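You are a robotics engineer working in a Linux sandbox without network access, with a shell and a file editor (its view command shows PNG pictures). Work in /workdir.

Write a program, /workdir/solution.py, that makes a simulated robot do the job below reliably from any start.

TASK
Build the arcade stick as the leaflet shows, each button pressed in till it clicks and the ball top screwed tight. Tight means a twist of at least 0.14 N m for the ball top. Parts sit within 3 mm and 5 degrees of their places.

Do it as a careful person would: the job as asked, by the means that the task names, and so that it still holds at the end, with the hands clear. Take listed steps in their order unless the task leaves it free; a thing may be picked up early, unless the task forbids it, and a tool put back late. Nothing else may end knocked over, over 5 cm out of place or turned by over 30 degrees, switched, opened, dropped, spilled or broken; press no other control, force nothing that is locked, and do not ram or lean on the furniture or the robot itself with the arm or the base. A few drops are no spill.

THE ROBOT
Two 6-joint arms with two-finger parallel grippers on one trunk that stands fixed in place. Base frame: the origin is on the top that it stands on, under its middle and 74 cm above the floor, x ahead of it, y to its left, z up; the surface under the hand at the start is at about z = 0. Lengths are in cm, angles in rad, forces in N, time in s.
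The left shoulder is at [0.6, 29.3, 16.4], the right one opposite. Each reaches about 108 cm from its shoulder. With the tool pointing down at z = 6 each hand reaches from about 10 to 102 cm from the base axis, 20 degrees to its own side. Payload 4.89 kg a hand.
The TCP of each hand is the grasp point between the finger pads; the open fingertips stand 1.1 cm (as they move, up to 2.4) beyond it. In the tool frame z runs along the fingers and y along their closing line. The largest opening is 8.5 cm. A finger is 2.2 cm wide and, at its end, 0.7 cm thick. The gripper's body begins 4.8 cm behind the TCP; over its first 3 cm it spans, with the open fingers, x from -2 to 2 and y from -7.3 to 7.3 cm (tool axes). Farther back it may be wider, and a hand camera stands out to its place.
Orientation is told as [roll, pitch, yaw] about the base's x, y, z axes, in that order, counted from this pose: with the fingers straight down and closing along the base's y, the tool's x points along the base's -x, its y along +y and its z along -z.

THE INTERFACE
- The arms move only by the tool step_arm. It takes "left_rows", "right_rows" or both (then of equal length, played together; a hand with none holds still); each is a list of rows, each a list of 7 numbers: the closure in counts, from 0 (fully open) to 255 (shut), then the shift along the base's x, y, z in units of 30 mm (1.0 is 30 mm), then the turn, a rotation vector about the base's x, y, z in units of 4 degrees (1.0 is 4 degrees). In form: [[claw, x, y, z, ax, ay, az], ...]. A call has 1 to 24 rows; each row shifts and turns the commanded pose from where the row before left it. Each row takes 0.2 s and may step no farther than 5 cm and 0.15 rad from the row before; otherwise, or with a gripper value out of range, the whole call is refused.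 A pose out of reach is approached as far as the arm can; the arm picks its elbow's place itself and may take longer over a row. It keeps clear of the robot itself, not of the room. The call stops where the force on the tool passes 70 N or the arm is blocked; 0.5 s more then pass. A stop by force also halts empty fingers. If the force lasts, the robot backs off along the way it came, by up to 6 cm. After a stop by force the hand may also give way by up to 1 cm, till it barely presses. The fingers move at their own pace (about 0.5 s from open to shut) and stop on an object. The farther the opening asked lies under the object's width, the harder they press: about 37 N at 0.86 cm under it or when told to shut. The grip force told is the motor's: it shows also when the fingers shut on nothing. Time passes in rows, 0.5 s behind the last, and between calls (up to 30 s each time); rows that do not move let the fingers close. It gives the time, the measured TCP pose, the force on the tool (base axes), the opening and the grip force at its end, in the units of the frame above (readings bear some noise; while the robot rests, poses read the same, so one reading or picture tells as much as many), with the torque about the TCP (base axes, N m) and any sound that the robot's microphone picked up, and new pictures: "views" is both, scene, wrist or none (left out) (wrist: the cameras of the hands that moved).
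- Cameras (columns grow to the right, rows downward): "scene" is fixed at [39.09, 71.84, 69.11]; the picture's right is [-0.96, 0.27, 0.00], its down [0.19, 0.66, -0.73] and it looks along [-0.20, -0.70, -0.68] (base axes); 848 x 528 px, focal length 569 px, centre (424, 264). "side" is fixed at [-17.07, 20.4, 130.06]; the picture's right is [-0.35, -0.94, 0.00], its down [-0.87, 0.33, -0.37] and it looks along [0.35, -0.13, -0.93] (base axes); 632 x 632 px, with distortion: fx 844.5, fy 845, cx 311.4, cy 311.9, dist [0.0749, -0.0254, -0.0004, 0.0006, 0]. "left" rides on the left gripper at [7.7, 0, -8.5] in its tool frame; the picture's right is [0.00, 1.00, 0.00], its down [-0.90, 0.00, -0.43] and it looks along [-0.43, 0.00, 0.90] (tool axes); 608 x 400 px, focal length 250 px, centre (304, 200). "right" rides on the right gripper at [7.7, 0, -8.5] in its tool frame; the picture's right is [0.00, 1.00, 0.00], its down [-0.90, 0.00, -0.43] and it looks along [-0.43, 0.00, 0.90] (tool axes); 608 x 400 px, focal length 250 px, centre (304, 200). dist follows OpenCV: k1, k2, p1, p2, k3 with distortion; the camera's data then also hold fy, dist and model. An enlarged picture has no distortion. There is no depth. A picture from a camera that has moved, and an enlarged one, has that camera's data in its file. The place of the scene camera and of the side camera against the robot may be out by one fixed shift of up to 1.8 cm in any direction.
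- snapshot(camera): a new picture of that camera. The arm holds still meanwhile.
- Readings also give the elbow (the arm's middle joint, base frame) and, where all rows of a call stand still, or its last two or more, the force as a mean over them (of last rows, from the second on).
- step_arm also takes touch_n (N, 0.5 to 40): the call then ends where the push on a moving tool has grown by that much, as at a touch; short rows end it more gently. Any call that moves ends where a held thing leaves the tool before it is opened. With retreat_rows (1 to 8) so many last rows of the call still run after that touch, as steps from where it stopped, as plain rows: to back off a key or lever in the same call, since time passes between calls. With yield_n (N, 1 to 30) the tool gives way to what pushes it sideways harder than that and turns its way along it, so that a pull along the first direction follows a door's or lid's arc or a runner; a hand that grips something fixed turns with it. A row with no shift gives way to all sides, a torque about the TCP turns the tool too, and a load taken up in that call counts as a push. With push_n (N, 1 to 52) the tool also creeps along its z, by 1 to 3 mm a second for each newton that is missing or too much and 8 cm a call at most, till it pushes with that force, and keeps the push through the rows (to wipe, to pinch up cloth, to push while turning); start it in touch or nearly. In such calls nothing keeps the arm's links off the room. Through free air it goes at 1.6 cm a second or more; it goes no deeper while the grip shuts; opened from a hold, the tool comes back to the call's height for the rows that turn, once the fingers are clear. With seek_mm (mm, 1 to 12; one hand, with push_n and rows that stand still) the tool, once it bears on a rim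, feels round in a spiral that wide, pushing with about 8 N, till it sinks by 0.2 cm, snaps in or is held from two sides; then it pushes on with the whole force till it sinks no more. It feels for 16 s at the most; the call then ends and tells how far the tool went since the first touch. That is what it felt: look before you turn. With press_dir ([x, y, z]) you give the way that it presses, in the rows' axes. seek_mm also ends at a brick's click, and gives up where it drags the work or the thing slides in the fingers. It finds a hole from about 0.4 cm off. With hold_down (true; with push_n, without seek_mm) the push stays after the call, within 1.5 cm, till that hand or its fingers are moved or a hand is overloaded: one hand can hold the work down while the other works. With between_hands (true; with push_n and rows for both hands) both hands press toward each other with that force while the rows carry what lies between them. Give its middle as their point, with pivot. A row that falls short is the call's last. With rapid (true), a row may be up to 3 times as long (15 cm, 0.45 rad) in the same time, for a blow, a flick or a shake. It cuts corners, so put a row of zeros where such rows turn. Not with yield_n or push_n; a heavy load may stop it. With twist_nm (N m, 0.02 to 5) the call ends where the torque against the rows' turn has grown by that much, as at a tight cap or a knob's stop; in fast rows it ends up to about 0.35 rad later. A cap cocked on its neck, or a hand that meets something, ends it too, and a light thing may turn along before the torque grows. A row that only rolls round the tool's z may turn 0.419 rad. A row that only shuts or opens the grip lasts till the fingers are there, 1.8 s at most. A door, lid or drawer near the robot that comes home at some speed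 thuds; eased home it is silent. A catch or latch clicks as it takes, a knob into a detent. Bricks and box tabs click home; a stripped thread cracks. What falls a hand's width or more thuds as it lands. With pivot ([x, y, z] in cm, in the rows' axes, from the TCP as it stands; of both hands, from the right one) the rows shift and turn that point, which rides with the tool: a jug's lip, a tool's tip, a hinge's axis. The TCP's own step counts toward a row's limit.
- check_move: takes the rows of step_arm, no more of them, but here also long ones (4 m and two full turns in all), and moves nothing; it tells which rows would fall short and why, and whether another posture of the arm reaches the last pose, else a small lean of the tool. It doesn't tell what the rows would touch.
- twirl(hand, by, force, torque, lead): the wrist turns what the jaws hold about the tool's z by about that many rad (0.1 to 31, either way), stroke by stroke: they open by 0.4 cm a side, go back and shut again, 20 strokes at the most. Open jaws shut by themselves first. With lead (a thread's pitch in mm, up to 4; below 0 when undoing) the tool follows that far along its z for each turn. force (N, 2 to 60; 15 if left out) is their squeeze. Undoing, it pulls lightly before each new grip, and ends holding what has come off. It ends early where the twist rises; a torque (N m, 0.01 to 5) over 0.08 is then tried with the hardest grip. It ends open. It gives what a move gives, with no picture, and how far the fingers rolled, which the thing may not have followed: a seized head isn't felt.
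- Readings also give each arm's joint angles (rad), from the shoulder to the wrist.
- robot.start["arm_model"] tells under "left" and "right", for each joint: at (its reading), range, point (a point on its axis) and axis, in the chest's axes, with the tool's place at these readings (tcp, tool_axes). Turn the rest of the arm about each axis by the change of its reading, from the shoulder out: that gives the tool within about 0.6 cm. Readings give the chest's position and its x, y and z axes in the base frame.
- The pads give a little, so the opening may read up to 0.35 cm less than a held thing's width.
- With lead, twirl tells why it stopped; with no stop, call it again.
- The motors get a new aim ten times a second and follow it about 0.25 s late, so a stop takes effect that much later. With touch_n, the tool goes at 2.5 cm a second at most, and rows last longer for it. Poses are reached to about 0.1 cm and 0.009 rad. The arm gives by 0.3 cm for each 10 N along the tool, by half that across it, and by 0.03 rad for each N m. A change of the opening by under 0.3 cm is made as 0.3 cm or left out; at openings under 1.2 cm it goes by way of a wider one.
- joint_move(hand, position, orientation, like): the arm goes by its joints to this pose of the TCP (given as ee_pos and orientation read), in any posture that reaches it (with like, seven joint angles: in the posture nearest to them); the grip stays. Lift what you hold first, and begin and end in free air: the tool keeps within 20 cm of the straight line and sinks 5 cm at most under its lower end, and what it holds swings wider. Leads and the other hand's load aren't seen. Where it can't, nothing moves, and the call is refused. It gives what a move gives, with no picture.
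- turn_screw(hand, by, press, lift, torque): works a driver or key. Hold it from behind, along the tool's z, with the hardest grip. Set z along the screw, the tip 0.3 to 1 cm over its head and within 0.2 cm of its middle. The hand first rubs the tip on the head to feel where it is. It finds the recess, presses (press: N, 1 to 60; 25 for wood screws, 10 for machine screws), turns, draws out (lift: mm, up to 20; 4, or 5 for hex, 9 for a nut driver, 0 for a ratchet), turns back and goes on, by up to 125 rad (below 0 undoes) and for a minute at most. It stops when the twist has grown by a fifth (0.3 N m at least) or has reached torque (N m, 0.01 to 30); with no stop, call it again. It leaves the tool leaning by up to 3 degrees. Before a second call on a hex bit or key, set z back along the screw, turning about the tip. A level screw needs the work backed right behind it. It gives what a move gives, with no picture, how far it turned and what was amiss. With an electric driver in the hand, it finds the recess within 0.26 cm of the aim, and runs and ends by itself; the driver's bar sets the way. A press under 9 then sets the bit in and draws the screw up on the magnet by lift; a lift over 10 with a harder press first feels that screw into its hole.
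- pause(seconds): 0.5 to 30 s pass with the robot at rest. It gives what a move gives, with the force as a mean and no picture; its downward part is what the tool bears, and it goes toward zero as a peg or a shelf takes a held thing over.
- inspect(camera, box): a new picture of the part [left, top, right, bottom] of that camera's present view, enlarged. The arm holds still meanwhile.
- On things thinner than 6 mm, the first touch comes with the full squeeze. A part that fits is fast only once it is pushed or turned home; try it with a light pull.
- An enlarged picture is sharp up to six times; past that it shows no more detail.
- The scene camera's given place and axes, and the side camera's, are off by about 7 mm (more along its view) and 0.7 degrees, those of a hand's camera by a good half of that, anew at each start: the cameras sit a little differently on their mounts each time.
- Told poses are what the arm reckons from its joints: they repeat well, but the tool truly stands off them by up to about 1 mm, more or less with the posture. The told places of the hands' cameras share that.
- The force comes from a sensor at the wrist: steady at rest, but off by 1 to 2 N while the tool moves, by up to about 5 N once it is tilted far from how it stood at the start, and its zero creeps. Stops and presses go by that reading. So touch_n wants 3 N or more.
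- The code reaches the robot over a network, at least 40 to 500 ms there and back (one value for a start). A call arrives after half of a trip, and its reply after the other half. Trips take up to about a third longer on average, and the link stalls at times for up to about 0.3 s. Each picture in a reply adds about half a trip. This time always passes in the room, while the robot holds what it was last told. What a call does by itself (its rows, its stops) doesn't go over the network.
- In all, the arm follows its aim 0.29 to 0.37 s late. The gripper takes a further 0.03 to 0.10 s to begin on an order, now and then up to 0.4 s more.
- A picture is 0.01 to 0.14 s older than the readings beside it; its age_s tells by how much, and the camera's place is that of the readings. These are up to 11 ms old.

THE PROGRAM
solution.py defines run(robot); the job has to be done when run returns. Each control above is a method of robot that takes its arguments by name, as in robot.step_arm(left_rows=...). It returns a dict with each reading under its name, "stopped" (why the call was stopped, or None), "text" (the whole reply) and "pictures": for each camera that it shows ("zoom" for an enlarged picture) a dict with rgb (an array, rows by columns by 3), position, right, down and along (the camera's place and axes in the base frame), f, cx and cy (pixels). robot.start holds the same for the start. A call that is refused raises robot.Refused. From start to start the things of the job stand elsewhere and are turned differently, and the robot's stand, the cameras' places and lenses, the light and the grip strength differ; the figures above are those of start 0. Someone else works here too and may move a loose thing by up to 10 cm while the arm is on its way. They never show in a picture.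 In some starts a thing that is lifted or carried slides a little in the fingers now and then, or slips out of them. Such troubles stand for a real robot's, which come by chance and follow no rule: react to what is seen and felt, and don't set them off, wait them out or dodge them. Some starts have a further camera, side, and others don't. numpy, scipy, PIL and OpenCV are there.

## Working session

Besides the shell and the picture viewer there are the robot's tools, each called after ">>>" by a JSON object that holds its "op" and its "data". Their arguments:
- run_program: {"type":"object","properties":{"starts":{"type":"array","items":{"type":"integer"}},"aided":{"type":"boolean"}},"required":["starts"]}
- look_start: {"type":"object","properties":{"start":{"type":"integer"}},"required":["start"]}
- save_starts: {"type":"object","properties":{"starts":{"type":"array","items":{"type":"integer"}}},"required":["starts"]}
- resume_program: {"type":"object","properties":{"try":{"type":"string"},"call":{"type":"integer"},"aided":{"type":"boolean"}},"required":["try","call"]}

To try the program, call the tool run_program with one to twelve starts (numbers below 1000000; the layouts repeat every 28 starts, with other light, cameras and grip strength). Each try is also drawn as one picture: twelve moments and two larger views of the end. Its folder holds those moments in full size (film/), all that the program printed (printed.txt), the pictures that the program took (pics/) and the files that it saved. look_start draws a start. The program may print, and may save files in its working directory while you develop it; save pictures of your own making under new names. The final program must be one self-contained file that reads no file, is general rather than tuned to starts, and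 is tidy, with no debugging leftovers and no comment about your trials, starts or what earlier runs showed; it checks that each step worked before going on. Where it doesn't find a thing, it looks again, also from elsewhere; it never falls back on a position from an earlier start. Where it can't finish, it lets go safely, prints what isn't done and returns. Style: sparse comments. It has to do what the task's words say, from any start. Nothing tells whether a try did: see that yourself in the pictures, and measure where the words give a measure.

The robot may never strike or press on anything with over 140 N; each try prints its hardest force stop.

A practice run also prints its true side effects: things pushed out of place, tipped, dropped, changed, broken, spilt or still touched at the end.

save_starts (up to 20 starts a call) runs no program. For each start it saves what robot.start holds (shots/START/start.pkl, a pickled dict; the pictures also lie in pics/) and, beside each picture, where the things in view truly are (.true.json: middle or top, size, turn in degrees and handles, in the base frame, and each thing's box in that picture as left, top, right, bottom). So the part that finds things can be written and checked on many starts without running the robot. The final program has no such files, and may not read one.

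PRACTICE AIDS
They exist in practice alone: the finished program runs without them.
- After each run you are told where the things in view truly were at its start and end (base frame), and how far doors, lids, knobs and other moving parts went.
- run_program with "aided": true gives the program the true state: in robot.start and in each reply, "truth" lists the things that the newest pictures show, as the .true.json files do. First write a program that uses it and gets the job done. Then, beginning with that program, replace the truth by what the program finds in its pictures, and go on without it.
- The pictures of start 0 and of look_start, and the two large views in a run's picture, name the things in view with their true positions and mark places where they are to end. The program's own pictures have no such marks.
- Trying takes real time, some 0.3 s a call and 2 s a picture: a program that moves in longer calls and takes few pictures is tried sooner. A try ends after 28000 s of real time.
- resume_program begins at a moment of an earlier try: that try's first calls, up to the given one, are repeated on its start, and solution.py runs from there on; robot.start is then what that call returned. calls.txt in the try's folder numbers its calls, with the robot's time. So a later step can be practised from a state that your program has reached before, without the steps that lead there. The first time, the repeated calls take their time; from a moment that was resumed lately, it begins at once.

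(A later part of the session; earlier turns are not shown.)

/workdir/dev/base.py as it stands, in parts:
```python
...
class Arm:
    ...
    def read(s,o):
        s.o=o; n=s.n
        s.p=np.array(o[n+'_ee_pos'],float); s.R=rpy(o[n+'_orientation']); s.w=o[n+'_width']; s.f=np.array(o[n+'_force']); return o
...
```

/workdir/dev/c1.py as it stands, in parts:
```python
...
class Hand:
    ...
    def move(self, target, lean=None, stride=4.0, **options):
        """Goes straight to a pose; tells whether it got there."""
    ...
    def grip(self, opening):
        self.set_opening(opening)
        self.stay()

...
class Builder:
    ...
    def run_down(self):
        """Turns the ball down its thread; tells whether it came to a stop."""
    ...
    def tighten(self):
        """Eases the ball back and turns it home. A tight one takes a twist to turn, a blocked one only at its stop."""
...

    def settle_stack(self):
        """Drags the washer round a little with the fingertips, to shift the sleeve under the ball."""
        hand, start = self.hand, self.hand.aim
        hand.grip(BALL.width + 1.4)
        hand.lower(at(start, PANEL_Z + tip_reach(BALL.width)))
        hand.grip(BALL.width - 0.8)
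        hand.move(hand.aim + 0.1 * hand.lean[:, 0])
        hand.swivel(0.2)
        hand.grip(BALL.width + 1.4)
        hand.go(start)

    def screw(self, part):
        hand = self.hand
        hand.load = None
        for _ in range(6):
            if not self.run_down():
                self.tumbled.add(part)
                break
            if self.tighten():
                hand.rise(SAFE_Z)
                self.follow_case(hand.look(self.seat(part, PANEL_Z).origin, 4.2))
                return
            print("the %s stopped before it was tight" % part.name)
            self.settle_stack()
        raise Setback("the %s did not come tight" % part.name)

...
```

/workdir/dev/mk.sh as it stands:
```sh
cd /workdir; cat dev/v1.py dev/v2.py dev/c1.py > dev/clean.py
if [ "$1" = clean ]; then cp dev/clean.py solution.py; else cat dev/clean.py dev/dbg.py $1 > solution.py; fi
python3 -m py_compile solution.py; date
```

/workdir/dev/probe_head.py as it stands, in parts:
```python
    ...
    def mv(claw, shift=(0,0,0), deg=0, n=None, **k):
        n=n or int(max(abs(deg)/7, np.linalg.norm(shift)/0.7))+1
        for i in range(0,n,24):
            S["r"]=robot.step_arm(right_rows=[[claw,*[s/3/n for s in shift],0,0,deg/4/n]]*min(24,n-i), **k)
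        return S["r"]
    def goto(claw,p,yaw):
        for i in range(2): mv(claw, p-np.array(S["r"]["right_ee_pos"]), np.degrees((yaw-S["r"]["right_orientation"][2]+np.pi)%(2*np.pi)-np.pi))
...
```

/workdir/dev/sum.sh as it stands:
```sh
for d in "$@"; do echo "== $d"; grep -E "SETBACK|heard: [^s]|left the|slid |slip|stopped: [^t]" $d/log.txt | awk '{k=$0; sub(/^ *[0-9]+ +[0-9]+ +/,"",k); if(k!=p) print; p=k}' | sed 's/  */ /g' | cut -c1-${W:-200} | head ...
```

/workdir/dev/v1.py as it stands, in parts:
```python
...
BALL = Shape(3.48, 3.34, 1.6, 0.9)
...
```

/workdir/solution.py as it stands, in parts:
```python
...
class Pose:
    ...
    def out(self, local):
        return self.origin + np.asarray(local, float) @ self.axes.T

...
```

>>> {"op": "resume_program", "data": {"try": "runs/015_start10", "call": 350}}

```text
start 10: the program ran to its end; ended at 661 s after 32 calls; force stops 0; side effects: none; picture: runs/053_start10/film.png
truly, at the start (base frame, cm): arcade stick case middle [24.3, -9.5, 4.3], turned 9.0 degrees; shaft sleeve middle [22.4, 23.8, 1.6], turned -157.0 degrees; dust washer middle [25.0, 17.8, 1.7], turned -90.0 degrees; large red button middle [30.6, -34.0, 1.9], turned -90.0 degrees; large yellow button middle [30.6, -39.6, 1.9], turned -90.0 degrees; large green button middle [24.8, -28.4, 1.9], turned -90.0 degrees; large blue button middle [24.8, -39.6, 1.9], turned -90.0 degrees; large orange button middle [24.8, -34.0, 1.9], turned -90.0 degrees; large purple button middle [30.6, -28.4, 1.9], turned -90.0 degrees; small white button middle [31.0, 15.0, 1.9], turned -90.0 degrees; small teal button middle [32.2, 21.9, 1.9], turned 148.0 degrees; ball top middle [25.0, 12.6, 2.3], turned -90.0 degrees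; arcade stick leaflet middle [53.9, -16.6, 13.3], turned -87.0 degrees; button tray middle [28.0, -34.0, 1.5], turned -90.0 degrees; orange t-shirt middle [29.9, -58.0, 3.0], its own corners (two of the hem, then the upper outer ends) [[22.1, -55.9, 0.2], [28.8, -60.9, 0.5], [28.6, -66.5, 0.1], [24.3, -49.1, 0.1]], the middle of its top edge [39.6, -60.5, 0.9], 18% lying open; lever tray middle [28.0, 18.0, 1.5], turned -90.0 degrees
truly, at the end (base frame, cm): arcade stick case middle [24.2, -9.7, 4.3], turned 10.0 degrees; shaft sleeve middle [16.6, -11.7, 6.4], turned -157.0 degrees; dust washer middle [16.6, -11.8, 5.3], turned -125.0 degrees; large red button middle [24.8, -8.8, 4.6], turned -124.0 degrees; large yellow button middle [28.1, -7.0, 4.6], turned -88.0 degrees; large green button middle [31.8, -6.5, 4.6], turned -89.0 degrees; large blue button middle [25.1, -12.7, 4.6], turned -87.0 degrees; large orange button middle [28.4, -10.9, 4.6], turned -89.0 degrees; large purple button middle [32.1, -10.5, 4.6], turned -87.0 degrees; small white button middle [21.8, -4.3, 4.6], turned -87.0 degrees; small teal button middle [25.1, -3.7, 4.6], turned 142.0 degrees; ball top middle [16.6, -11.7, 9.3], turned -31.0 degrees; button tray middle [28.0, -34.0, 1.5], turned -90.0 degrees; lever tray middle [28.0, 18.0, 1.5], turned -90.0 degrees; arcade stick leaflet middle [53.9, -16.6, 13.3], turned -87.0 degrees
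the ball top stopped before it was tight
  3  596   twirl {'hand': 'right', 'by': 31, 'force': 15, 'torque': 0.3, 'lead': 1.0} [16.6, -11.53, 10.67] F [0.2, 0.3, -0.3] w 4.97 g 0.1 ['fingers rolled: 0.105', 'strokes: 2', 'stopped: the twist at the wrist rose to the torque asked for']
  3  596  < run_down True None
 13  608  < tighten False [-0.01, -0.06, 0.01, -0.01, 0.03, 0.03, 0.02, 0.02, 0.58]
 15  612   step_arm {'touch_n': 5.0} [16.59, -11.54, 7.47] F [-0.1, 0.0, 0.7] w 4.87 g 0.1 []
 21  647   twirl {'hand': 'right', 'by': 31, 'force': 15, 'torque': 0.3, 'lead': 1.0} [16.59, -11.58, 10.46] F [-0.4, 0.2, -0.1] w 5.09 g 0.1 ['fingers rolled: 3.7', 'strokes: 4', 'stopped: the twist at the wrist rose to the torque asked for']
 21  647  < run_down True None
 30  660  < tighten True [-0.06, -0.15, 0.16, 0.18, 0.2, 0.23, 0.22, 0.29]
```

```bash
cd /workdir && (cat dev/probe_head.py; cat <<'E'
    def yaws():
        T={t["name"]:t for t in robot.snapshot(camera="right").get("truth") or []}
        c=T["arcade stick case"]["yaw"]
        return [T[n]["yaw"]-c for n in ("ball top","shaft sleeve","dust washer")], T["arcade stick case"]["centre"][:2]
    def gate2():
        (b,s,w),c=yaws()
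        mv(255); mv(255,deg=-57-b); out=[]; done=0
        for i in range(5):
            r=mv(255,deg=-4); done+=4; out.append(r["right_torque"][2])
            if out[-1]>0.25: break
        mv(255,deg=done); mv(110)
        return s,w,c,"BLOCKED" if max(out)>0.25 else ""
    print(gate2())
    for i in range(12):
        c=np.array(S["r"]["right_ee_pos"]); Y=Y0+(i//2)*0.5
        d=np.array([np.cos(Y),np.sin(Y),0])*0.3*(-1)**i
        goto(110,np.array([*c[:2],7.5]),Y); r=mv(154); f0=r["right_force"]; w=r["right_width"]; mv(154,d); r=mv(154,deg=11); f=r["right_force"]; mv(110); goto(110,np.array([*c[:2],P0[2]]),Y)
        print(i,f0,w,f,gate2())
E
) > solution.py
```

```text
(no output)
```

>>> {"op": "resume_program", "data": {"try": "runs/028_start67", "call": 332, "aided": true}}

```text
start 67: the program ran to its end; ended at 895 s after 216 calls; force stops 0; side effects: none; picture: runs/054_start67/film.png
truly, at the start (base frame, cm): arcade stick case middle [26.4, 6.6, 4.3], turned -76.0 degrees; shaft sleeve middle [25.2, 40.8, 1.6], turned -75.0 degrees; dust washer middle [25.0, 32.8, 1.7], turned -90.0 degrees; large red button middle [30.6, -19.0, 1.9], turned -90.0 degrees; large yellow button middle [30.6, -24.6, 1.9], turned -90.0 degrees; large green button middle [24.8, -13.4, 1.9], turned -90.0 degrees; large blue button middle [24.8, -24.6, 1.9], turned -90.0 degrees; large orange button middle [24.8, -19.0, 1.9], turned -90.0 degrees; large purple button middle [30.6, -13.4, 1.9], turned -90.0 degrees; small white button middle [31.0, 30.0, 1.9], turned -90.0 degrees; small teal button middle [28.8, 38.3, 1.9], turned 74.0 degrees; ball top middle [25.0, 27.6, 2.3], turned -90.0 degrees; arcade stick leaflet middle [53.8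, 16.1, 13.3], turned -103.0 degrees; button tray middle [28.0, -19.0, 1.5], turned -90.0 degrees; lever tray middle [28.0, 33.0, 1.5], turned -90.0 degrees; orange t-shirt middle [29.8, -43.0, 3.0], its own corners (two of the hem, then the upper outer ends) [[22.1, -41.0, 0.2], [28.8, -45.9, 0.5], [28.6, -51.6, 0.1], [24.3, -34.1, 0.1]], the middle of its top edge [39.6, -45.5, 0.9], 18% lying open
truly, at the end (base frame, cm): arcade stick case middle [26.3, 6.6, 4.3], turned -76.0 degrees; shaft sleeve middle [23.8, 14.0, 6.4], turned -17.0 degrees; dust washer middle [23.9, 14.0, 5.3], turned -14.0 degrees; large red button middle [27.3, 6.1, 4.6], turned -124.0 degrees; large yellow button middle [29.3, 2.9, 4.6], turned -123.0 degrees; large green button middle [30.0, -0.8, 4.6], turned -55.0 degrees; large blue button middle [23.4, 5.5, 4.6], turned -54.0 degrees; large orange button middle [25.4, 2.3, 4.6], turned -87.0 degrees; large purple button middle [26.2, -1.3, 4.6], turned -53.0 degrees; small white button middle [31.6, 9.4, 4.6], turned -91.0 degrees; small teal button middle [32.4, 6.1, 4.6], turned 75.0 degrees; ball top middle [23.8, 14.0, 9.3], turned -133.0 degrees; lever tray middle [28.0, 33.0, 1.5], turned -90.0 degrees; arcade stick leaflet middle [53.8, 16.1, 13.3], turned -103.0 degrees; button tray middle [28.0, -19.0, 1.5], turned -90.0 degrees
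(5.0, -14.0, [26.4, 6.6], 'BLOCKED')
0 [-0.4, 0.2, 2.8] 3.4 [-0.3, 0.3, 4.7] (6.0, -6.0, [26.4, 6.6], '')
1 [-0.1, -1.0, 5.1] 3.36 [-2.5, -2.3, 5.5] (3.0, 2.0, [26.4, 6.6], '')
2 [-0.3, -3.1, 4.5] 3.32 [-5.8, -5.5, 5.7] (12.0, 12.0, [26.3, 6.6], '')
3 [0.4, -0.4, 1.2] 3.36 [0.9, -1.0, 2.5] (17.0, 20.0, [26.3, 6.6], '')
4 [-0.6, -0.7, 4.1] 3.36 [-0.1, 2.5, 4.4] (18.0, 24.0, [26.3, 6.6], 'BLOCKED')
5 [0.2, -0.1, 0.2] 3.76 [-0.2, -0.2, 0.3] (24.0, 26.0, [26.3, 6.6], '')
6 [-0.7, -0.2, 4.1] 3.44 [-1.2, 0.6, 4.8] (28.0, 30.0, [26.3, 6.6], '')
7 [-0.9, -0.6, 4.1] 3.44 [-0.5, -1.9, 5.8] (31.0, 41.0, [26.3, 6.6], 'BLOCKED')
8 [0.2, 0.0, 1.0] 3.36 [0.2, -0.5, 0.2] (37.0, 45.0, [26.3, 6.6], '')
9 [-0.7, -1.4, 6.2] 3.32 [-0.7, 8.2, 3.6] (51.0, 55.0, [26.3, 6.6], '')
10 [5.6, 3.0, 5.3] 3.36 [0.0, -0.1, 0.2] (55.0, 55.0, [26.3, 6.6], '')
11 [-0.3, -1.2, 6.2] 3.4 [2.1, -0.3, 4.6] (59.0, 62.0, [26.3, 6.6], '')
```

```bash
cd /workdir && python3 - <<'E'
s=open('dev/c1.py').read()
s=s.replace('''        """Drags the washer round a little with the fingertips, to shift the sleeve under the ball."""''','''        """Drags the washer a little with the fingertips, to shift the sleeve under the ball."""''')
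s=s.replace('''        hand.grip(BALL.width - 0.8)
        hand.move(hand.aim + 0.1 * hand.lean[:, 0])
''','''        hand.grip(BALL.width - 0.1)
        hand.move(hand.aim + 0.3 * way * hand.lean[:, 0])
''')
s=s.replace("def settle_stack(self):","def settle_stack(self, way):")
s=s.replace('''        for _ in range(6):
            if not self.run_down():''','''        for way in (1, -1) * 3:
            if not self.run_down():''').replace("self.settle_stack()","self.settle_stack(way)")
open('dev/c1.py','w').write(s)
E
sh dev/mk.sh; cat > dev/tw2.sh <<'E'
for d in "$@"; do echo "== ${d#runs/}: $(grep -o 'rolled: [0-9.]*' $d/log.txt | cut -d' ' -f2 | tr '\n' ' ') $(grep -o '< tighten.*' $d/log.txt | tr '\n' ' ')"; done
E
```

```text
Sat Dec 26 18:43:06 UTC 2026
```

>>> {"op": "run_program", "data": {"starts": [106,51,67,75,120,121,122,123,124,125,126,127]}}

```text
start 106: the program ran to its end; ended at 593 s after 348 calls; force stops 0; side effects: none; picture: runs/055_start106/film.png
truly, at the start (base frame, cm): arcade stick case middle [25.1, 8.3, 4.3], turned -97.0 degrees; shaft sleeve middle [23.3, 39.7, 1.6], turned 138.0 degrees; dust washer middle [25.0, 32.8, 1.7], turned -90.0 degrees; large red button middle [30.6, -19.0, 1.9], turned -90.0 degrees; large yellow button middle [30.6, -24.6, 1.9], turned -90.0 degrees; large green button middle [24.8, -13.4, 1.9], turned -90.0 degrees; large blue button middle [24.8, -24.6, 1.9], turned -90.0 degrees; large orange button middle [23.7, -19.8, 1.9], turned -179.0 degrees; large purple button middle [30.6, -13.4, 1.9], turned -90.0 degrees; small white button middle [31.0, 30.0, 1.9], turned -90.0 degrees; small teal button middle [30.4, 40.0, 1.9], turned -161.0 degrees; ball top middle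 [25.0, 27.6, 2.3], turned -90.0 degrees; arcade stick leaflet middle [52.7, -3.1, 13.3], turned -93.0 degrees; button tray middle [28.0, -19.0, 1.5], turned -90.0 degrees; lever tray middle [28.0, 33.0, 1.5], turned -90.0 degrees; orange t-shirt middle [29.8, -43.0, 3.0], its own corners (two of the hem, then the upper outer ends) [[22.1, -41.0, 0.2], [28.8, -45.9, 0.5], [28.6, -51.6, 0.1], [24.3, -34.1, 0.1]], the middle of its top edge [39.6, -45.5, 0.9], 18% lying open
truly, at the end (base frame, cm): arcade stick case middle [25.0, 8.3, 4.3], turned -97.0 degrees; shaft sleeve middle [25.4, 16.2, 6.4], turned 113.0 degrees; dust washer middle [25.4, 16.1, 5.3], turned -44.0 degrees; large red button middle [25.7, 7.4, 4.6], turned -51.0 degrees; large yellow button middle [26.4, 3.7, 4.6], turned -90.0 degrees; large green button middle [25.8, 0.0, 4.6], turned -90.0 degrees; large blue button middle [21.9, 8.3, 4.6], turned -55.0 degrees; large orange button middle [22.6, 4.6, 4.6], turned -180.0 degrees; large purple button middle [22.0, 0.9, 4.6], turned -90.0 degrees; small white button middle [30.9, 9.0, 4.6], turned -90.0 degrees; small teal button middle [30.5, 5.6, 4.6], turned -165.0 degrees; ball top middle [25.4, 16.1, 9.3], turned -38.0 degrees; lever tray middle [28.0, 33.0, 1.5], turned -90.0 degrees; arcade stick leaflet middle [52.7, -3.1, 13.3], turned -93.0 degrees; button tray middle [28.0, -19.0, 1.5], turned -90.0 degrees
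the small teal button is not where it was
all parts are fitted and the ball top is tight

start 51: the program ran to its end; ended at 597 s after 340 calls; force stops 0; side effects: none; picture: runs/055_start51/film.png
truly, at the start (base frame, cm): arcade stick case middle [22.9, 7.1, 4.3], turned -47.0 degrees; shaft sleeve middle [25.9, 38.3, 1.6], turned -88.0 degrees; dust washer middle [26.1, 32.9, 1.7], turned -88.0 degrees; large red button middle [30.6, -19.0, 1.9], turned -90.0 degrees; large yellow button middle [30.6, -24.6, 1.9], turned -90.0 degrees; large green button middle [24.8, -13.4, 1.9], turned -90.0 degrees; large blue button middle [24.8, -24.6, 1.9], turned -90.0 degrees; large orange button middle [23.3, -19.6, 1.9], turned -69.0 degrees; large purple button middle [30.6, -13.4, 1.9], turned -90.0 degrees; small white button middle [32.2, 30.3, 1.9], turned -88.0 degrees; small teal button middle [32.6, 38.5, 1.9], turned 88.0 degrees; ball top middle [26.3, 27.7, 2.3], turned -88.0 degrees; arcade stick leaflet middle [50.0, 12.1, 13.3], turned -89.0 degrees; game board middle [58.0, 23.0, 58.6], turned -90.0 degrees; button tray middle [28.0, -19.0, 1.5], turned -90.0 degrees; lever tray middle [29.1, 33.2, 1.5], turned -88.0 degrees
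truly, at the end (base frame, cm): arcade stick case middle [22.7, 7.1, 4.3], turned -46.0 degrees; shaft sleeve middle [16.9, 12.3, 6.4], turned -88.0 degrees; dust washer middle [16.8, 12.4, 5.3], turned -42.0 degrees; large red button middle [23.8, 7.1, 4.6], turned -58.0 degrees; large yellow button middle [27.2, 5.3, 4.6], turned -89.0 degrees; large green button middle [29.6, 2.5, 4.6], turned -89.0 degrees; large blue button middle [20.8, 4.6, 4.6], turned -69.0 degrees; large orange button middle [24.1, 2.9, 4.6], turned -68.0 degrees; large purple button middle [26.6, 0.1, 4.6], turned -90.0 degrees; small white button middle [25.9, 12.1, 4.6], turned -90.0 degrees; small teal button middle [28.3, 9.7, 4.6], turned 88.0 degrees; ball top middle [16.9, 12.3, 9.3], turned -39.0 degrees; lever tray middle [29.1, 33.2, 1.5], turned -88.0 degrees; arcade stick leaflet middle [50.0, 12.1, 13.3], turned -89.0 degrees; button tray middle [28.0, -19.0, 1.5], turned -90.0 degrees
all parts are fitted and the ball top is tight

start 67: the program ran to its end; ended at 686 s after 363 calls; force stops 0; side effects: none; picture: runs/055_start67/film.png
truly, at the start (base frame, cm): arcade stick case middle [26.4, 6.6, 4.3], turned -76.0 degrees; shaft sleeve middle [25.2, 40.8, 1.6], turned -75.0 degrees; dust washer middle [25.0, 32.8, 1.7], turned -90.0 degrees; large red button middle [30.6, -19.0, 1.9], turned -90.0 degrees; large yellow button middle [30.6, -24.6, 1.9], turned -90.0 degrees; large green button middle [24.8, -13.4, 1.9], turned -90.0 degrees; large blue button middle [24.8, -24.6, 1.9], turned -90.0 degrees; large orange button middle [24.8, -19.0, 1.9], turned -90.0 degrees; large purple button middle [30.6, -13.4, 1.9], turned -90.0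 degrees; small white button middle [31.0, 30.0, 1.9], turned -90.0 degrees; small teal button middle [28.8, 38.3, 1.9], turned 74.0 degrees; ball top middle [25.0, 27.6, 2.3], turned -90.0 degrees; arcade stick leaflet middle [53.8, 16.1, 13.3], turned -103.0 degrees; button tray middle [28.0, -19.0, 1.5], turned -90.0 degrees; lever tray middle [28.0, 33.0, 1.5], turned -90.0 degrees; orange t-shirt middle [29.8, -43.0, 3.0], its own corners (two of the hem, then the upper outer ends) [[22.1, -41.0, 0.2], [28.8, -45.9, 0.5], [28.6, -51.6, 0.1], [24.3, -34.1, 0.1]], the middle of its top edge [39.6, -45.5, 0.9], 18% lying open
truly, at the end (base frame, cm): arcade stick case middle [26.3, 6.6, 4.3], turned -76.0 degrees; shaft sleeve middle [23.8, 14.0, 6.4], turned -68.0 degrees; dust washer middle [23.8, 14.0, 5.3], turned -86.0 degrees; large red button middle [27.3, 6.1, 4.6], turned -123.0 degrees; large yellow button middle [29.3, 2.9, 4.6], turned -124.0 degrees; large green button middle [30.0, -0.8, 4.6], turned -55.0 degrees; large blue button middle [23.4, 5.5, 4.6], turned -55.0 degrees; large orange button middle [25.4, 2.3, 4.6], turned -90.0 degrees; large purple button middle [26.2, -1.3, 4.6], turned -55.0 degrees; small white button middle [31.6, 9.4, 4.6], turned -89.0 degrees; small teal button middle [32.4, 6.1, 4.6], turned 75.0 degrees; ball top middle [23.8, 14.0, 9.3], turned -32.0 degrees; lever tray middle [28.0, 33.0, 1.5], turned -90.0 degrees; arcade stick leaflet middle [53.8, 16.1, 13.3], turned -103.0 degrees; button tray middle [28.0, -19.0, 1.5], turned -90.0 degrees
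the ball top stopped before it was tight
all parts are fitted and the ball top is tight

start 75: the program ran to its end; ended at 612 s after 317 calls; force stops 0; side effects: none; picture: runs/055_start75/film.png
truly, at the start (base frame, cm): arcade stick case middle [24.0, 4.4, 4.3], turned 13.0 degrees; shaft sleeve middle [26.2, 40.5, 1.6], turned 16.0 degrees; dust washer middle [25.7, 32.6, 1.7], turned -80.0 degrees; large red button middle [30.6, -19.0, 1.9], turned -90.0 degrees; large yellow button middle [30.6, -24.6, 1.9], turned -90.0 degrees; large green button middle [23.3, -13.0, 1.9], turned 89.0 degrees; large blue button middle [24.8, -24.6, 1.9], turned -90.0 degrees; large orange button middle [24.8, -19.0, 1.9], turned -90.0 degrees; large purple button middle [30.6, -13.4, 1.9], turned -90.0 degrees; small white button middle [32.1, 30.9, 1.9], turned -80.0 degrees; small teal button middle [31.5, 39.7, 1.9], turned 71.0 degrees; ball top middle [26.7, 27.5, 2.3], turned -80.0 degrees; arcade stick leaflet middle [52.6, 3.6, 13.3], turned -82.0 degrees; game board middle [58.0, 23.0, 58.6], turned -90.0 degrees; burnt processor middle [58.0, 25.0, 57.1], turned -90.0 degrees; heat sink middle [58.0, 25.0, 58.5], turned -90.0 degrees
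truly, at the end (base frame, cm): arcade stick case middle [23.9, 4.3, 4.3], turned 13.0 degrees; shaft sleeve middle [16.4, 1.9, 6.4], turned 23.0 degrees; dust washer middle [16.5, 1.9, 5.3], turned -45.0 degrees; large red button middle [24.5, 5.3, 4.6], turned -54.0 degrees; large yellow button middle [27.7, 7.3, 4.6], turned -89.0 degrees; large green button middle [31.4, 8.0, 4.6], turned 90.0 degrees; large blue button middle [25.0, 1.4, 4.6], turned -55.0 degrees; large orange button middle [28.2, 3.4, 4.6], turned -90.0 degrees; large purple button middle [31.9, 4.1, 4.6], turned -91.0 degrees; small white button middle [21.2, 9.6, 4.6], turned -79.0 degrees; small teal button middle [24.5, 10.4, 4.6], turned 69.0 degrees; ball top middle [16.5, 1.9, 9.3], turned -32.0 degrees; button tray middle [28.0, -19.0, 1.5], turned -90.0 degrees; arcade stick leaflet middle [52.6, 3.6, 13.3], turned -82.0 degrees; lever tray middle [28.6, 33.4, 1.5], turned -80.0 degrees
all parts are fitted and the ball top is tight

start 120: the program ran to its end; ended at 582 s after 326 calls; force stops 0; side effects: none; picture: runs/055_start120/film.png
truly, at the start (base frame, cm): arcade stick case middle [24.0, 7.2, 4.3], turned 73.0 degrees; shaft sleeve middle [26.3, 37.8, 1.6], turned 147.0 degrees; dust washer middle [25.0, 32.8, 1.7], turned -90.0 degrees; large red button middle [30.6, -19.0, 1.9], turned -90.0 degrees; large yellow button middle [30.6, -24.6, 1.9], turned -90.0 degrees; large green button middle [24.8, -13.4, 1.9], turned -90.0 degrees; large blue button middle [24.8, -24.6, 1.9], turned -90.0 degrees; large orange button middle [24.8, -19.0, 1.9], turned -90.0 degrees; large purple button middle [30.6, -13.4, 1.9], turned -90.0 degrees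; small white button middle [31.0, 30.0, 1.9], turned -90.0 degrees; small teal button middle [31.0, 36.0, 1.9], turned -90.0 degrees; ball top middle [25.0, 27.6, 2.3], turned -90.0 degrees; game board middle [58.0, 23.0, 58.6], turned -90.0 degrees; arcade stick leaflet middle [54.4, -1.6, 13.3], turned -93.0 degrees; heat sink middle [58.0, 25.0, 58.5], turned -90.0 degrees; cooling fan middle [58.0, 25.0, 60.2], turned -90.0 degrees
truly, at the end (base frame, cm): arcade stick case middle [23.8, 7.0, 4.3], turned 72.0 degrees; shaft sleeve middle [22.0, -0.5, 6.4], turned 151.0 degrees; dust washer middle [22.0, -0.5, 5.3], turned -45.0 degrees; large red button middle [23.3, 8.0, 4.6], turned -46.0 degrees; large yellow button middle [23.3, 11.8, 4.6], turned -90.0 degrees; large green button middle [24.6, 15.3, 4.6], turned -56.0 degrees; large blue button middle [26.9, 6.5, 4.6], turned -60.0 degrees; large orange button middle [26.9, 10.3, 4.6], turned -86.0 degrees; large purple button middle [28.2, 13.7, 4.6], turned -84.0 degrees; small white button middle [17.9, 7.5, 4.6], turned -84.0 degrees; small teal button middle [18.9, 10.7, 4.6], turned -89.0 degrees; ball top middle [22.0, -0.6, 9.3], turned -36.0 degrees; button tray middle [28.0, -19.0, 1.5], turned -90.0 degrees; arcade stick leaflet middle [54.4, -1.6, 13.3], turned -93.0 degrees; lever tray middle [28.0, 33.0, 1.5], turned -90.0 degrees
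all parts are fitted and the ball top is tight

start 121: the program ran to its end; ended at 643 s after 344 calls; force stops 0; side effects: none; picture: runs/055_start121/film.png
truly, at the start (base frame, cm): arcade stick case middle [23.0, 1.5, 4.3], turned 147.0 degrees; shaft sleeve middle [25.0, 35.9, 1.6], turned -15.0 degrees; dust washer middle [25.0, 27.8, 1.7], turned -90.0 degrees; large red button middle [30.6, -24.0, 1.9], turned -90.0 degrees; large yellow button middle [30.6, -29.6, 1.9], turned -90.0 degrees; large green button middle [24.8, -18.4, 1.9], turned -90.0 degrees; large blue button middle [24.8, -29.6, 1.9], turned -90.0 degrees; large orange button middle [24.8, -24.0, 1.9], turned -90.0 degrees; large purple button middle [30.6, -18.4, 1.9], turned -90.0 degrees; small white button middle [31.0, 25.0, 1.9], turned -90.0 degrees; small teal button middle [29.9, 32.1, 1.9], turned -95.0 degrees; ball top middle [25.0, 22.6, 2.3], turned -90.0 degrees; arcade stick leaflet middle [52.3, -4.9, 13.3], turned -98.0 degrees; game board middle [58.0, 18.0, 58.6], turned -90.0 degrees; button tray middle [28.0, -24.0, 1.5], turned -90.0 degrees; orange t-shirt middle [29.8, -48.0, 3.0], its own corners (two of the hem, then the upper outer ends) [[22.1, -46.0, 0.2], [28.8, -50.9, 0.5], [28.6, -56.6, 0.1], [24.3, -39.1, 0.1]], the middle of its top edge [39.6, -50.5, 0.9], 18% lying open
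truly, at the end (base frame, cm): arcade stick case middle [22.9, 1.3, 4.3], turned 146.0 degrees; shaft sleeve middle [29.7, -2.6, 6.4], turned -20.0 degrees; dust washer middle [29.7, -2.7, 5.3], turned -45.0 degrees; large red button middle [21.8, 1.1, 4.6], turned -56.0 degrees; large yellow button middle [18.2, 2.2, 4.6], turned -91.0 degrees; large green button middle [15.2, 4.4, 4.6], turned -57.0 degrees; large blue button middle [24.3, 4.1, 4.6], turned -45.0 degrees; large orange button middle [20.7, 5.1, 4.6], turned -91.0 degrees; large purple button middle [17.8, 7.4, 4.6], turned -88.0 degrees; small white button middle [20.8, -4.3, 4.6], turned -91.0 degrees; small teal button middle [18.0, -2.3, 4.6], turned -101.0 degrees; ball top middle [29.7, -2.6, 9.3], turned -36.0 degrees; arcade stick leaflet middle [52.3, -4.9, 13.3], turned -98.0 degrees; button tray middle [28.0, -24.0, 1.5], turned -90.0 degrees; lever tray middle [28.0, 28.0, 1.5], turned -90.0 degrees
truly, parts that move: brown mailer right inner wall turns from 90 (shut) to 0 (open) degrees: 0 at the start, 0 to 0 on the way, 0 at the end
all parts are fitted and the ball top is tight

start 122: the program ran to its end; ended at 742 s after 417 calls; force stops 0; side effects: none; picture: runs/055_start122/film.png
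truly, at the start (base frame, cm): arcade stick case middle [24.3, -9.5, 4.3], turned 9.0 degrees; shaft sleeve middle [22.4, 23.8, 1.6], turned -157.0 degrees; dust washer middle [25.0, 17.8, 1.7], turned -90.0 degrees; large red button middle [30.6, -34.0, 1.9], turned -90.0 degrees; large yellow button middle [30.6, -39.6, 1.9], turned -90.0 degrees; large green button middle [24.8, -28.4, 1.9], turned -90.0 degrees; large blue button middle [24.8, -39.6, 1.9], turned -90.0 degrees; large orange button middle [24.8, -34.0, 1.9], turned -90.0 degrees; large purple button middle [30.6, -28.4, 1.9], turned -90.0 degrees; small white button middle [31.0, 15.0, 1.9], turned -90.0 degrees; small teal button middle [32.2, 21.9, 1.9], turned 148.0 degrees; ball top middle [25.0, 12.6, 2.3], turned -90.0 degrees; button tray middle [28.0, -34.0, 1.5], turned -90.0 degrees; orange t-shirt middle [29.9, -58.0, 3.0], its own corners (two of the hem, then the upper outer ends) [[22.1, -55.9, 0.2], [28.8, -60.9, 0.5], [28.6, -66.5, 0.1], [24.3, -49.1, 0.1]], the middle of its top edge [39.6, -60.5, 0.9], 18% lying open; game board middle [58.0, 8.0, 58.6], turned -90.0 degrees; arcade stick leaflet middle [53.9, -16.6, 13.3], turned -87.0 degrees
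truly, at the end (base frame, cm): arcade stick case middle [24.1, -9.7, 4.3], turned 10.0 degrees; shaft sleeve middle [16.6, -11.6, 6.4], turned -157.0 degrees; dust washer middle [16.6, -11.6, 5.3], turned -89.0 degrees; large red button middle [24.8, -8.8, 4.6], turned -132.0 degrees; large yellow button middle [28.1, -7.0, 4.6], turned -89.0 degrees; large green button middle [31.8, -6.5, 4.6], turned -134.0 degrees; large blue button middle [25.1, -12.7, 4.6], turned -144.0 degrees; large orange button middle [28.4, -10.9, 4.6], turned -109.0 degrees; large purple button middle [32.1, -10.4, 4.6], turned -89.0 degrees; small white button middle [21.8, -4.2, 4.6], turned -88.0 degrees; small teal button middle [25.1, -3.6, 4.6], turned 150.0 degrees; ball top middle [16.6, -11.6, 9.3], turned -44.0 degrees; button tray middle [28.0, -34.0, 1.5], turned -90.0 degrees; lever tray middle [28.0, 18.0, 1.5], turned -90.0 degrees; arcade stick leaflet middle [53.9, -16.6, 13.3], turned -87.0 degrees
all parts are fitted and the ball top is tight

start 123: the program ran to its end; ended at 619 s after 343 calls; force stops 0; side effects: none; picture: runs/055_start123/film.png
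truly, at the start (base frame, cm): arcade stick case middle [26.4, 6.6, 4.3], turned -76.0 degrees; shaft sleeve middle [25.2, 40.8, 1.6], turned -75.0 degrees; dust washer middle [25.0, 32.8, 1.7], turned -90.0 degrees; large red button middle [30.6, -19.0, 1.9], turned -90.0 degrees; large yellow button middle [30.6, -24.6, 1.9], turned -90.0 degrees; large green button middle [24.8, -13.4, 1.9], turned -90.0 degrees; large blue button middle [24.8, -24.6, 1.9], turned -90.0 degrees; large orange button middle [24.8, -19.0, 1.9], turned -90.0 degrees; large purple button middle [30.6, -13.4, 1.9], turned -90.0 degrees; small white button middle [31.0, 30.0, 1.9], turned -90.0 degrees; small teal button middle [28.8, 38.3, 1.9], turned 74.0 degrees; ball top middle [25.0, 27.6, 2.3], turned -90.0 degrees; arcade stick leaflet middle [53.8, 16.1, 13.3], turned -103.0 degrees; button tray middle [28.0, -19.0, 1.5], turned -90.0 degrees; lever tray middle [28.0, 33.0, 1.5], turned -90.0 degrees; orange t-shirt middle [29.8, -43.0, 3.0], its own corners (two of the hem, then the upper outer ends) [[22.1, -41.0, 0.2], [28.8, -45.9, 0.5], [28.6, -51.6, 0.1], [24.3, -34.1, 0.1]], the middle of its top edge [39.6, -45.5, 0.9], 18% lying open
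truly, at the end (base frame, cm): arcade stick case middle [26.3, 6.6, 4.3], turned -76.0 degrees; shaft sleeve middle [23.8, 14.0, 6.4], turned -71.0 degrees; dust washer middle [23.8, 13.9, 5.3], turned -44.0 degrees; large red button middle [27.3, 6.0, 4.6], turned -53.0 degrees; large yellow button middle [29.4, 2.8, 4.6], turned -91.0 degrees; large green button middle [30.1, -0.8, 4.6], turned -47.0 degrees; large blue button middle [23.4, 5.5, 4.6], turned -54.0 degrees; large orange button middle [25.5, 2.3, 4.6], turned -90.0 degrees; large purple button middle [26.2, -1.4, 4.6], turned -90.0 degrees; small white button middle [31.6, 9.4, 4.6], turned -90.0 degrees; small teal button middle [32.5, 6.1, 4.6], turned 70.0 degrees; ball top middle [23.9, 14.0, 9.3], turned -35.0 degrees; lever tray middle [28.0, 33.0, 1.5], turned -90.0 degrees; arcade stick leaflet middle [53.8, 16.1, 13.3], turned -103.0 degrees; button tray middle [28.0, -19.0, 1.5], turned -90.0 degrees
the small teal button is not where it was
all parts are fitted and the ball top is tight

start 124: the program ran to its end; ended at 660 s after 327 calls; force stops 0; side effects: none; picture: runs/055_start124/film.png
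truly, at the start (base frame, cm): arcade stick case middle [23.1, 4.1, 4.3], turned 159.0 degrees; shaft sleeve middle [22.3, 39.0, 1.6], turned 160.0 degrees; dust washer middle [25.3, 32.0, 1.7], turned -86.0 degrees; large red button middle [30.6, -19.0, 1.9], turned -90.0 degrees; large yellow button middle [30.6, -24.6, 1.9], turned -90.0 degrees; large green button middle [24.8, -13.4, 1.9], turned -90.0 degrees; large blue button middle [24.8, -24.6, 1.9], turned -90.0 degrees; large orange button middle [24.8, -19.0, 1.9], turned -90.0 degrees; large purple button middle [30.6, -13.4, 1.9], turned -90.0 degrees; small white button middle [31.5, 29.6, 1.9], turned -86.0 degrees; small teal button middle [31.6, 34.2, 1.9], turned -100.0 degrees; ball top middle [25.7, 26.8, 2.3], turned -86.0 degrees; arcade stick leaflet middle [51.5, 10.0, 13.3], turned -85.0 degrees; button tray middle [28.0, -19.0, 1.5], turned -90.0 degrees; game board middle [58.0, 23.0, 58.6], turned -90.0 degrees; lever tray middle [28.3, 32.4, 1.5], turned -86.0 degrees
truly, at the end (base frame, cm): arcade stick case middle [23.1, 4.0, 4.3], turned 159.0 degrees; shaft sleeve middle [30.5, 1.7, 6.4], turned 122.0 degrees; dust washer middle [30.6, 1.7, 5.3], turned -41.0 degrees; large red button middle [22.1, 3.6, 4.6], turned -46.0 degrees; large yellow button middle [18.3, 3.8, 4.6], turned -91.0 degrees; large green button middle [14.9, 5.3, 4.6], turned -46.0 degrees; large blue button middle [23.9, 7.1, 4.6], turned -59.0 degrees; large orange button middle [20.1, 7.3, 4.6], turned -89.0 degrees; large purple button middle [16.7, 8.8, 4.6], turned -89.0 degrees; small white button middle [22.3, -1.9, 4.6], turned -47.0 degrees; small teal button middle [19.1, -0.6, 4.6], turned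 -102.0 degrees; ball top middle [30.6, 1.7, 9.3], turned -36.0 degrees; arcade stick leaflet middle [51.5, 10.0, 13.3], turned -85.0 degrees; button tray middle [28.0, -19.0, 1.5], turned -90.0 degrees; lever tray middle [28.3, 32.4, 1.5], turned -86.0 degrees
all parts are fitted and the ball top is tight

start 125: the program ran to its end; ended at 661 s after 373 calls; force stops 0; side effects: none; picture: runs/055_start125/film.png
truly, at the start (base frame, cm): arcade stick case middle [26.2, -1.5, 4.3], turned 24.0 degrees; shaft sleeve middle [32.1, 31.0, 1.6], turned 108.0 degrees; dust washer middle [25.0, 22.8, 1.7], turned -90.0 degrees; large red button middle [31.2, -27.9, 1.9], turned -81.0 degrees; large yellow button middle [32.1, -33.4, 1.9], turned -81.0 degrees; large green button middle [25.3, -22.6, 1.9], turned -87.0 degrees; large blue button middle [26.4, -34.4, 1.9], turned -81.0 degrees; large orange button middle [25.5, -28.9, 1.9], turned -81.0 degrees; large purple button middle [30.3, -22.4, 1.9], turned -81.0 degrees; small white button middle [31.0, 20.0, 1.9], turned -90.0 degrees; small teal button middle [31.0, 26.0, 1.9], turned -90.0 degrees; ball top middle [25.0, 17.6, 2.3], turned -90.0 degrees; button tray middle [28.7, -28.3, 1.5], turned -81.0 degrees; arcade stick leaflet middle [53.0, -3.0, 13.3], turned -90.0 degrees; orange t-shirt middle [29.9, -53.0, 3.0], its own corners (two of the hem, then the upper outer ends) [[22.1, -50.9, 0.2], [28.8, -55.9, 0.5], [28.6, -61.5, 0.1], [24.3, -44.1, 0.1]], the middle of its top edge [39.6, -55.5, 0.9], 18% lying open; lever tray middle [28.0, 23.0, 1.5], turned -90.0 degrees
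truly, at the end (base frame, cm): arcade stick case middle [26.0, -1.7, 4.3], turned 24.0 degrees; shaft sleeve middle [19.2, -5.5, 6.4], turned 112.0 degrees; dust washer middle [19.1, -5.5, 5.3], turned -44.0 degrees; large red button middle [26.4, -0.7, 4.6], turned -45.0 degrees; large yellow button middle [29.2, 1.9, 4.6], turned -89.0 degrees; large green button middle [32.6, 3.3, 4.6], turned -86.0 degrees; large blue button middle [27.6, -4.4, 4.6], turned -58.0 degrees; large orange button middle [30.4, -1.8, 4.6], turned -81.0 degrees; large purple button middle [33.9, -0.5, 4.6], turned -80.0 degrees; small white button middle [22.3, 3.0, 4.6], turned -90.0 degrees; small teal button middle [25.4, 4.4, 4.6], turned -89.0 degrees; ball top middle [19.1, -5.5, 9.3], turned -36.0 degrees; button tray middle [28.7, -28.3, 1.5], turned -81.0 degrees; arcade stick leaflet middle [53.0, -3.0, 13.3], turned -90.0 degrees; lever tray middle [28.0, 23.0, 1.5], turned -90.0 degrees
all parts are fitted and the ball top is tight

start 126: the program ran to its end; ended at 563 s after 322 calls; force stops 0; side effects: none; picture: runs/055_start126/film.png
truly, at the start (base frame, cm): arcade stick case middle [29.6, 8.1, 4.3], turned 93.0 degrees; shaft sleeve middle [26.8, 38.5, 1.6], turned -81.0 degrees; dust washer middle [25.9, 32.4, 1.7], turned -90.0 degrees; large red button middle [31.1, -19.0, 1.9], turned -89.0 degrees; large yellow button middle [31.2, -24.6, 1.9], turned -89.0 degrees; large green button middle [25.2, -13.5, 1.9], turned -89.0 degrees; large blue button middle [25.4, -24.7, 1.9], turned -89.0 degrees; large orange button middle [25.3, -19.1, 1.9], turned -89.0 degrees; large purple button middle [31.0, -13.4, 1.9], turned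 -89.0 degrees; small white button middle [31.9, 29.6, 1.9], turned -90.0 degrees; small teal button middle [32.0, 35.6, 1.9], turned -90.0 degrees; ball top middle [25.9, 27.2, 2.3], turned -90.0 degrees; button tray middle [28.5, -19.0, 1.5], turned -89.0 degrees; arcade stick leaflet middle [53.2, 0.4, 13.3], turned -93.0 degrees; orange t-shirt middle [29.8, -43.0, 3.0], its own corners (two of the hem, then the upper outer ends) [[22.1, -41.0, 0.2], [28.8, -45.9, 0.5], [28.6, -51.6, 0.1], [24.3, -34.1, 0.1]], the middle of its top edge [39.6, -45.5, 0.9], 18% lying open; lever tray middle [28.9, 32.6, 1.5], turned -90.0 degrees
truly, at the end (base frame, cm): arcade stick case middle [29.4, 8.0, 4.3], turned 91.0 degrees; shaft sleeve middle [30.2, 0.2, 6.4], turned -79.0 degrees; dust washer middle [30.2, 0.2, 5.3], turned -46.0 degrees; large red button middle [28.5, 8.7, 4.6], turned -56.0 degrees; large yellow button middle [27.2, 12.3, 4.6], turned -91.0 degrees; large green button middle [27.3, 16.0, 4.6], turned -56.0 degrees; large blue button middle [32.4, 8.4, 4.6], turned -55.0 degrees; large orange button middle [31.2, 12.0, 4.6], turned -89.0 degrees; large purple button middle [31.3, 15.7, 4.6], turned -89.0 degrees; small white button middle [23.6, 6.4, 4.6], turned -91.0 degrees; small teal button middle [23.5, 9.8, 4.6], turned -92.0 degrees; ball top middle [30.2, 0.2, 9.3], turned -36.0 degrees; arcade stick leaflet middle [53.2, 0.4, 13.3], turned -93.0 degrees; button tray middle [28.5, -19.0, 1.5], turned -89.0 degrees; lever tray middle [28.9, 32.6, 1.5], turned -90.0 degrees
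all parts are fitted and the ball top is tight

start 127: the program ran to its end; ended at 573 s after 403 calls; force stops 0; side effects: none; picture: runs/055_start127/film.png
truly, at the start (base frame, cm): arcade stick case middle [28.0, -9.5, 4.3], turned -84.0 degrees; shaft sleeve middle [28.8, 27.4, 1.6], turned -34.0 degrees; dust washer middle [26.3, 19.4, 1.7], turned -98.0 degrees; large red button middle [30.6, -34.0, 1.9], turned -90.0 degrees; large yellow button middle [30.6, -39.6, 1.9], turned -90.0 degrees; large green button middle [24.8, -28.4, 1.9], turned -90.0 degrees; large blue button middle [24.8, -39.6, 1.9], turned -90.0 degrees; large orange button middle [24.8, -34.0, 1.9], turned -90.0 degrees; large purple button middle [30.6, -28.4, 1.9], turned -90.0 degrees; small white button middle [31.9, 15.8, 1.9], turned -98.0 degrees; small teal button middle [32.4, 25.8, 1.9], turned -18.0 degrees; ball top middle [25.6, 14.2, 2.3], turned -98.0 degrees; game board middle [58.0, 8.0, 58.6], turned -90.0 degrees; arcade stick leaflet middle [51.0, 2.1, 13.3], turned -87.0 degrees; orange t-shirt middle [29.9, -58.0, 3.0], its own corners (two of the hem, then the upper outer ends) [[22.1, -55.9, 0.2], [28.8, -60.9, 0.5], [28.6, -66.5, 0.1], [24.3, -49.1, 0.1]], the middle of its top edge [39.6, -60.5, 0.9], 18% lying open; button tray middle [28.0, -34.0, 1.5], turned -90.0 degrees
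truly, at the end (base frame, cm): arcade stick case middle [27.9, -9.5, 4.3], turned -83.0 degrees; shaft sleeve middle [26.4, -1.8, 6.4], turned -31.0 degrees; dust washer middle [26.4, -1.7, 5.3], turned -143.0 degrees; large red button middle [28.8, -10.2, 4.6], turned -57.0 degrees; large yellow button middle [30.4, -13.6, 4.6], turned -90.0 degrees; large green button middle [30.7, -17.3, 4.6], turned -65.0 degrees; large blue button middle [24.9, -10.2, 4.6], turned -135.0 degrees; large orange button middle [26.5, -13.7, 4.6], turned -70.0 degrees; large purple button middle [26.7, -17.4, 4.6], turned -90.0 degrees; small white button middle [33.5, -7.4, 4.6], turned -92.0 degrees; small teal button middle [33.9, -10.8, 4.6], turned -21.0 degrees; ball top middle [26.4, -1.8, 9.3], turned -44.0 degrees; arcade stick leaflet middle [51.0, 2.1, 13.3], turned -87.0 degrees; lever tray middle [29.3, 19.2, 1.5], turned -98.0 degrees; button tray middle [28.0, -34.0, 1.5], turned -90.0 degrees
all parts are fitted and the ball top is tight
```

```bash
cd /workdir; sh dev/tw2.sh runs/055*; sh dev/sum.sh runs/055* | grep -v "^==" | head -20
```

```text
== 055_start106: 17.279 15.708 9.826  < tighten True [-0.02, -0.14, 0.11, 0.12, 0.28, 0.29, 0.35, 0.31] 
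== 055_start120: 17.453 15.708 9.826  < tighten True [-0.05, -0.16, 0.16, 0.28, 0.15, 0.38, 0.35, 0.25] 
== 055_start121: 17.628 15.708 9.442  < tighten True [-0.1, -0.19, 0.19, 0.24, 0.27, 0.32, 0.37, 0.37] 
== 055_start122: 17.453 15.708 9.704  < tighten True [-0.28, -0.09, 0.07, 0.33, 0.29, 0.52, 0.34, 0.57] 
== 055_start123: 17.279 15.708 9.844  < tighten True [-0.02, -0.12, 0.23, 0.29, 0.27, 0.29, 0.3, 0.39] 
== 055_start124: 17.628 15.708 9.46  < tighten True [0.12, -0.1, 0.16, 0.26, 0.17, 0.37, 0.43, 0.48] 
== 055_start125: 17.453 15.708 9.46  < tighten True [0.1, -0.13, 0.24, 0.11, 0.35, 0.39, 0.43, 0.49] 
== 055_start126: 17.628 15.708 9.46  < tighten True [0.0, -0.11, 0.19, 0.17, 0.25, 0.29, 0.37, 0.42] 
== 055_start127: 17.628 15.708 9.442  < tighten True [-0.1, -0.08, 0.11, 0.17, 0.31, 0.32, 0.4, 0.49] 
== 055_start51: 17.279 15.708 9.826  < tighten True [-0.16, -0.16, 0.26, 0.29, 0.3, 0.21, 0.27, 0.2, 0.21, 0.4] 
== 055_start67: 17.279 15.708 5.114 4.119  < tighten False [-0.01, -0.03, 0.04, 0.03, 0.02, 0.04, 0.02, 0.03, 0.42] < tighten True [0.01, -0.09, 0.15, 0.17, 0.21, 0.26, 0.28, 0.38] 
== 055_start75: 17.279 15.708 9.809  < tighten True [0.06, -0.29, 0.35, 0.35, 0.41, 0.39, 0.46, 0.45] 
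 66 75 SETBACK the small teal button is not where it was
 70 85 SETBACK the small teal button is not where it was
345 637 step_arm {} [23.95, 14.1, 7.72] F [-1.7, -1.4, 12.6] w 3.32 g 7.5 ['stopped in row 1 (right hand): the held thing left the tool']
```

```bash
cd /workdir && sh dev/mk.sh clean && cp solution.py dev/sol_056.py && awk 'length>120{print FILENAME": "FNR": "length}' solution.py; python3 -m pyflakes solution.py 2>&1 | head; wc -l solution.py; grep -nE "open\(|import |print\(" solution.py; grep -n "def run_down" -A52 solution.py
```

```text
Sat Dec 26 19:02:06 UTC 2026
python3.13: No module named pyflakes
1405 solution.py
5:from dataclasses import dataclass
7:import cv2
8:import numpy as np
9:from scipy.optimize import least_squares
10:from scipy.spatial.transform import Rotation
1300:            print("the %s stopped before it was tight" % part.name)
1366:                print(setback)
1403:            print(trouble)
1405:    print("not done: " + ", ".join(missing) if missing else "all parts are fitted and the ball top is tight")
1257:    def run_down(self):
1258-        """Turns the ball down its thread; tells whether it came to a stop."""
1259-        hand = self.hand
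1260-        for _ in range(4):
1261-            stopped = hand.note(self.robot.twirl(hand=hand.side, by=31, force=15, torque=0.3, lead=1.0))
1262-            hand.resync()
1263-            if stopped:
1264-                return True
1265-        return False
1266-
1267-    def tighten(self):
1268-        """Eases the ball back and turns it home. A tight one takes a twist to turn, a blocked one only at its stop."""
1269-        hand, twists = self.hand, []
1270-        hand.grip(0)
1271-        hand.swivel(0.25)
1272-        while len(twists) < 6 or (len(twists) < 12 and twists[-1] < FINAL_TWIST):
1273-            hand.swivel(-0.05)
1274-            twists.append(hand.twist)
1275-        hand.release()
1276-        return max(twists[:3]) > TIGHT and twists[-1] >= FINAL_TWIST
1277-
1278-    def settle_stack(self, way):
1279-        """Drags the washer a little with the fingertips, to shift the sleeve under the ball."""
1280-        hand, start = self.hand, self.hand.aim
1281-        hand.grip(BALL.width + 1.4)
1282-        hand.lower(at(start, PANEL_Z + tip_reach(BALL.width)))
1283-        hand.grip(BALL.width - 0.1)
1284-        hand.move(hand.aim + 0.3 * way * hand.lean[:, 0])
1285-        hand.swivel(0.2)
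1286-        hand.grip(BALL.width + 1.4)
1287-        hand.go(start)
1288-
1289-    def screw(self, part):
1290-        hand = self.hand
1291-        hand.load = None
1292-        for way in (1, -1) * 3:
1293-            if not self.run_down():
1294-                self.tumbled.add(part)
1295-                break
1296-            if self.tighten():
1297-                hand.rise(SAFE_Z)
1298-                self.follow_case(hand.look(self.seat(part, PANEL_Z).origin, 4.2))
1299-                return
1300-            print("the %s stopped before it was tight" % part.name)
1301-            self.settle_stack(way)
1302-        raise Setback("the %s did not come tight" % part.name)
1303-
1304-    def fetch(self, part):
1305-        """Takes the part, upright; one that has fallen over is first stood up on the panel."""
1306-        for _ in range(5):
1307-            pose = self.locate(part)
1308-            self.grasp(part, pose)
1309-            hand = self.hand
```

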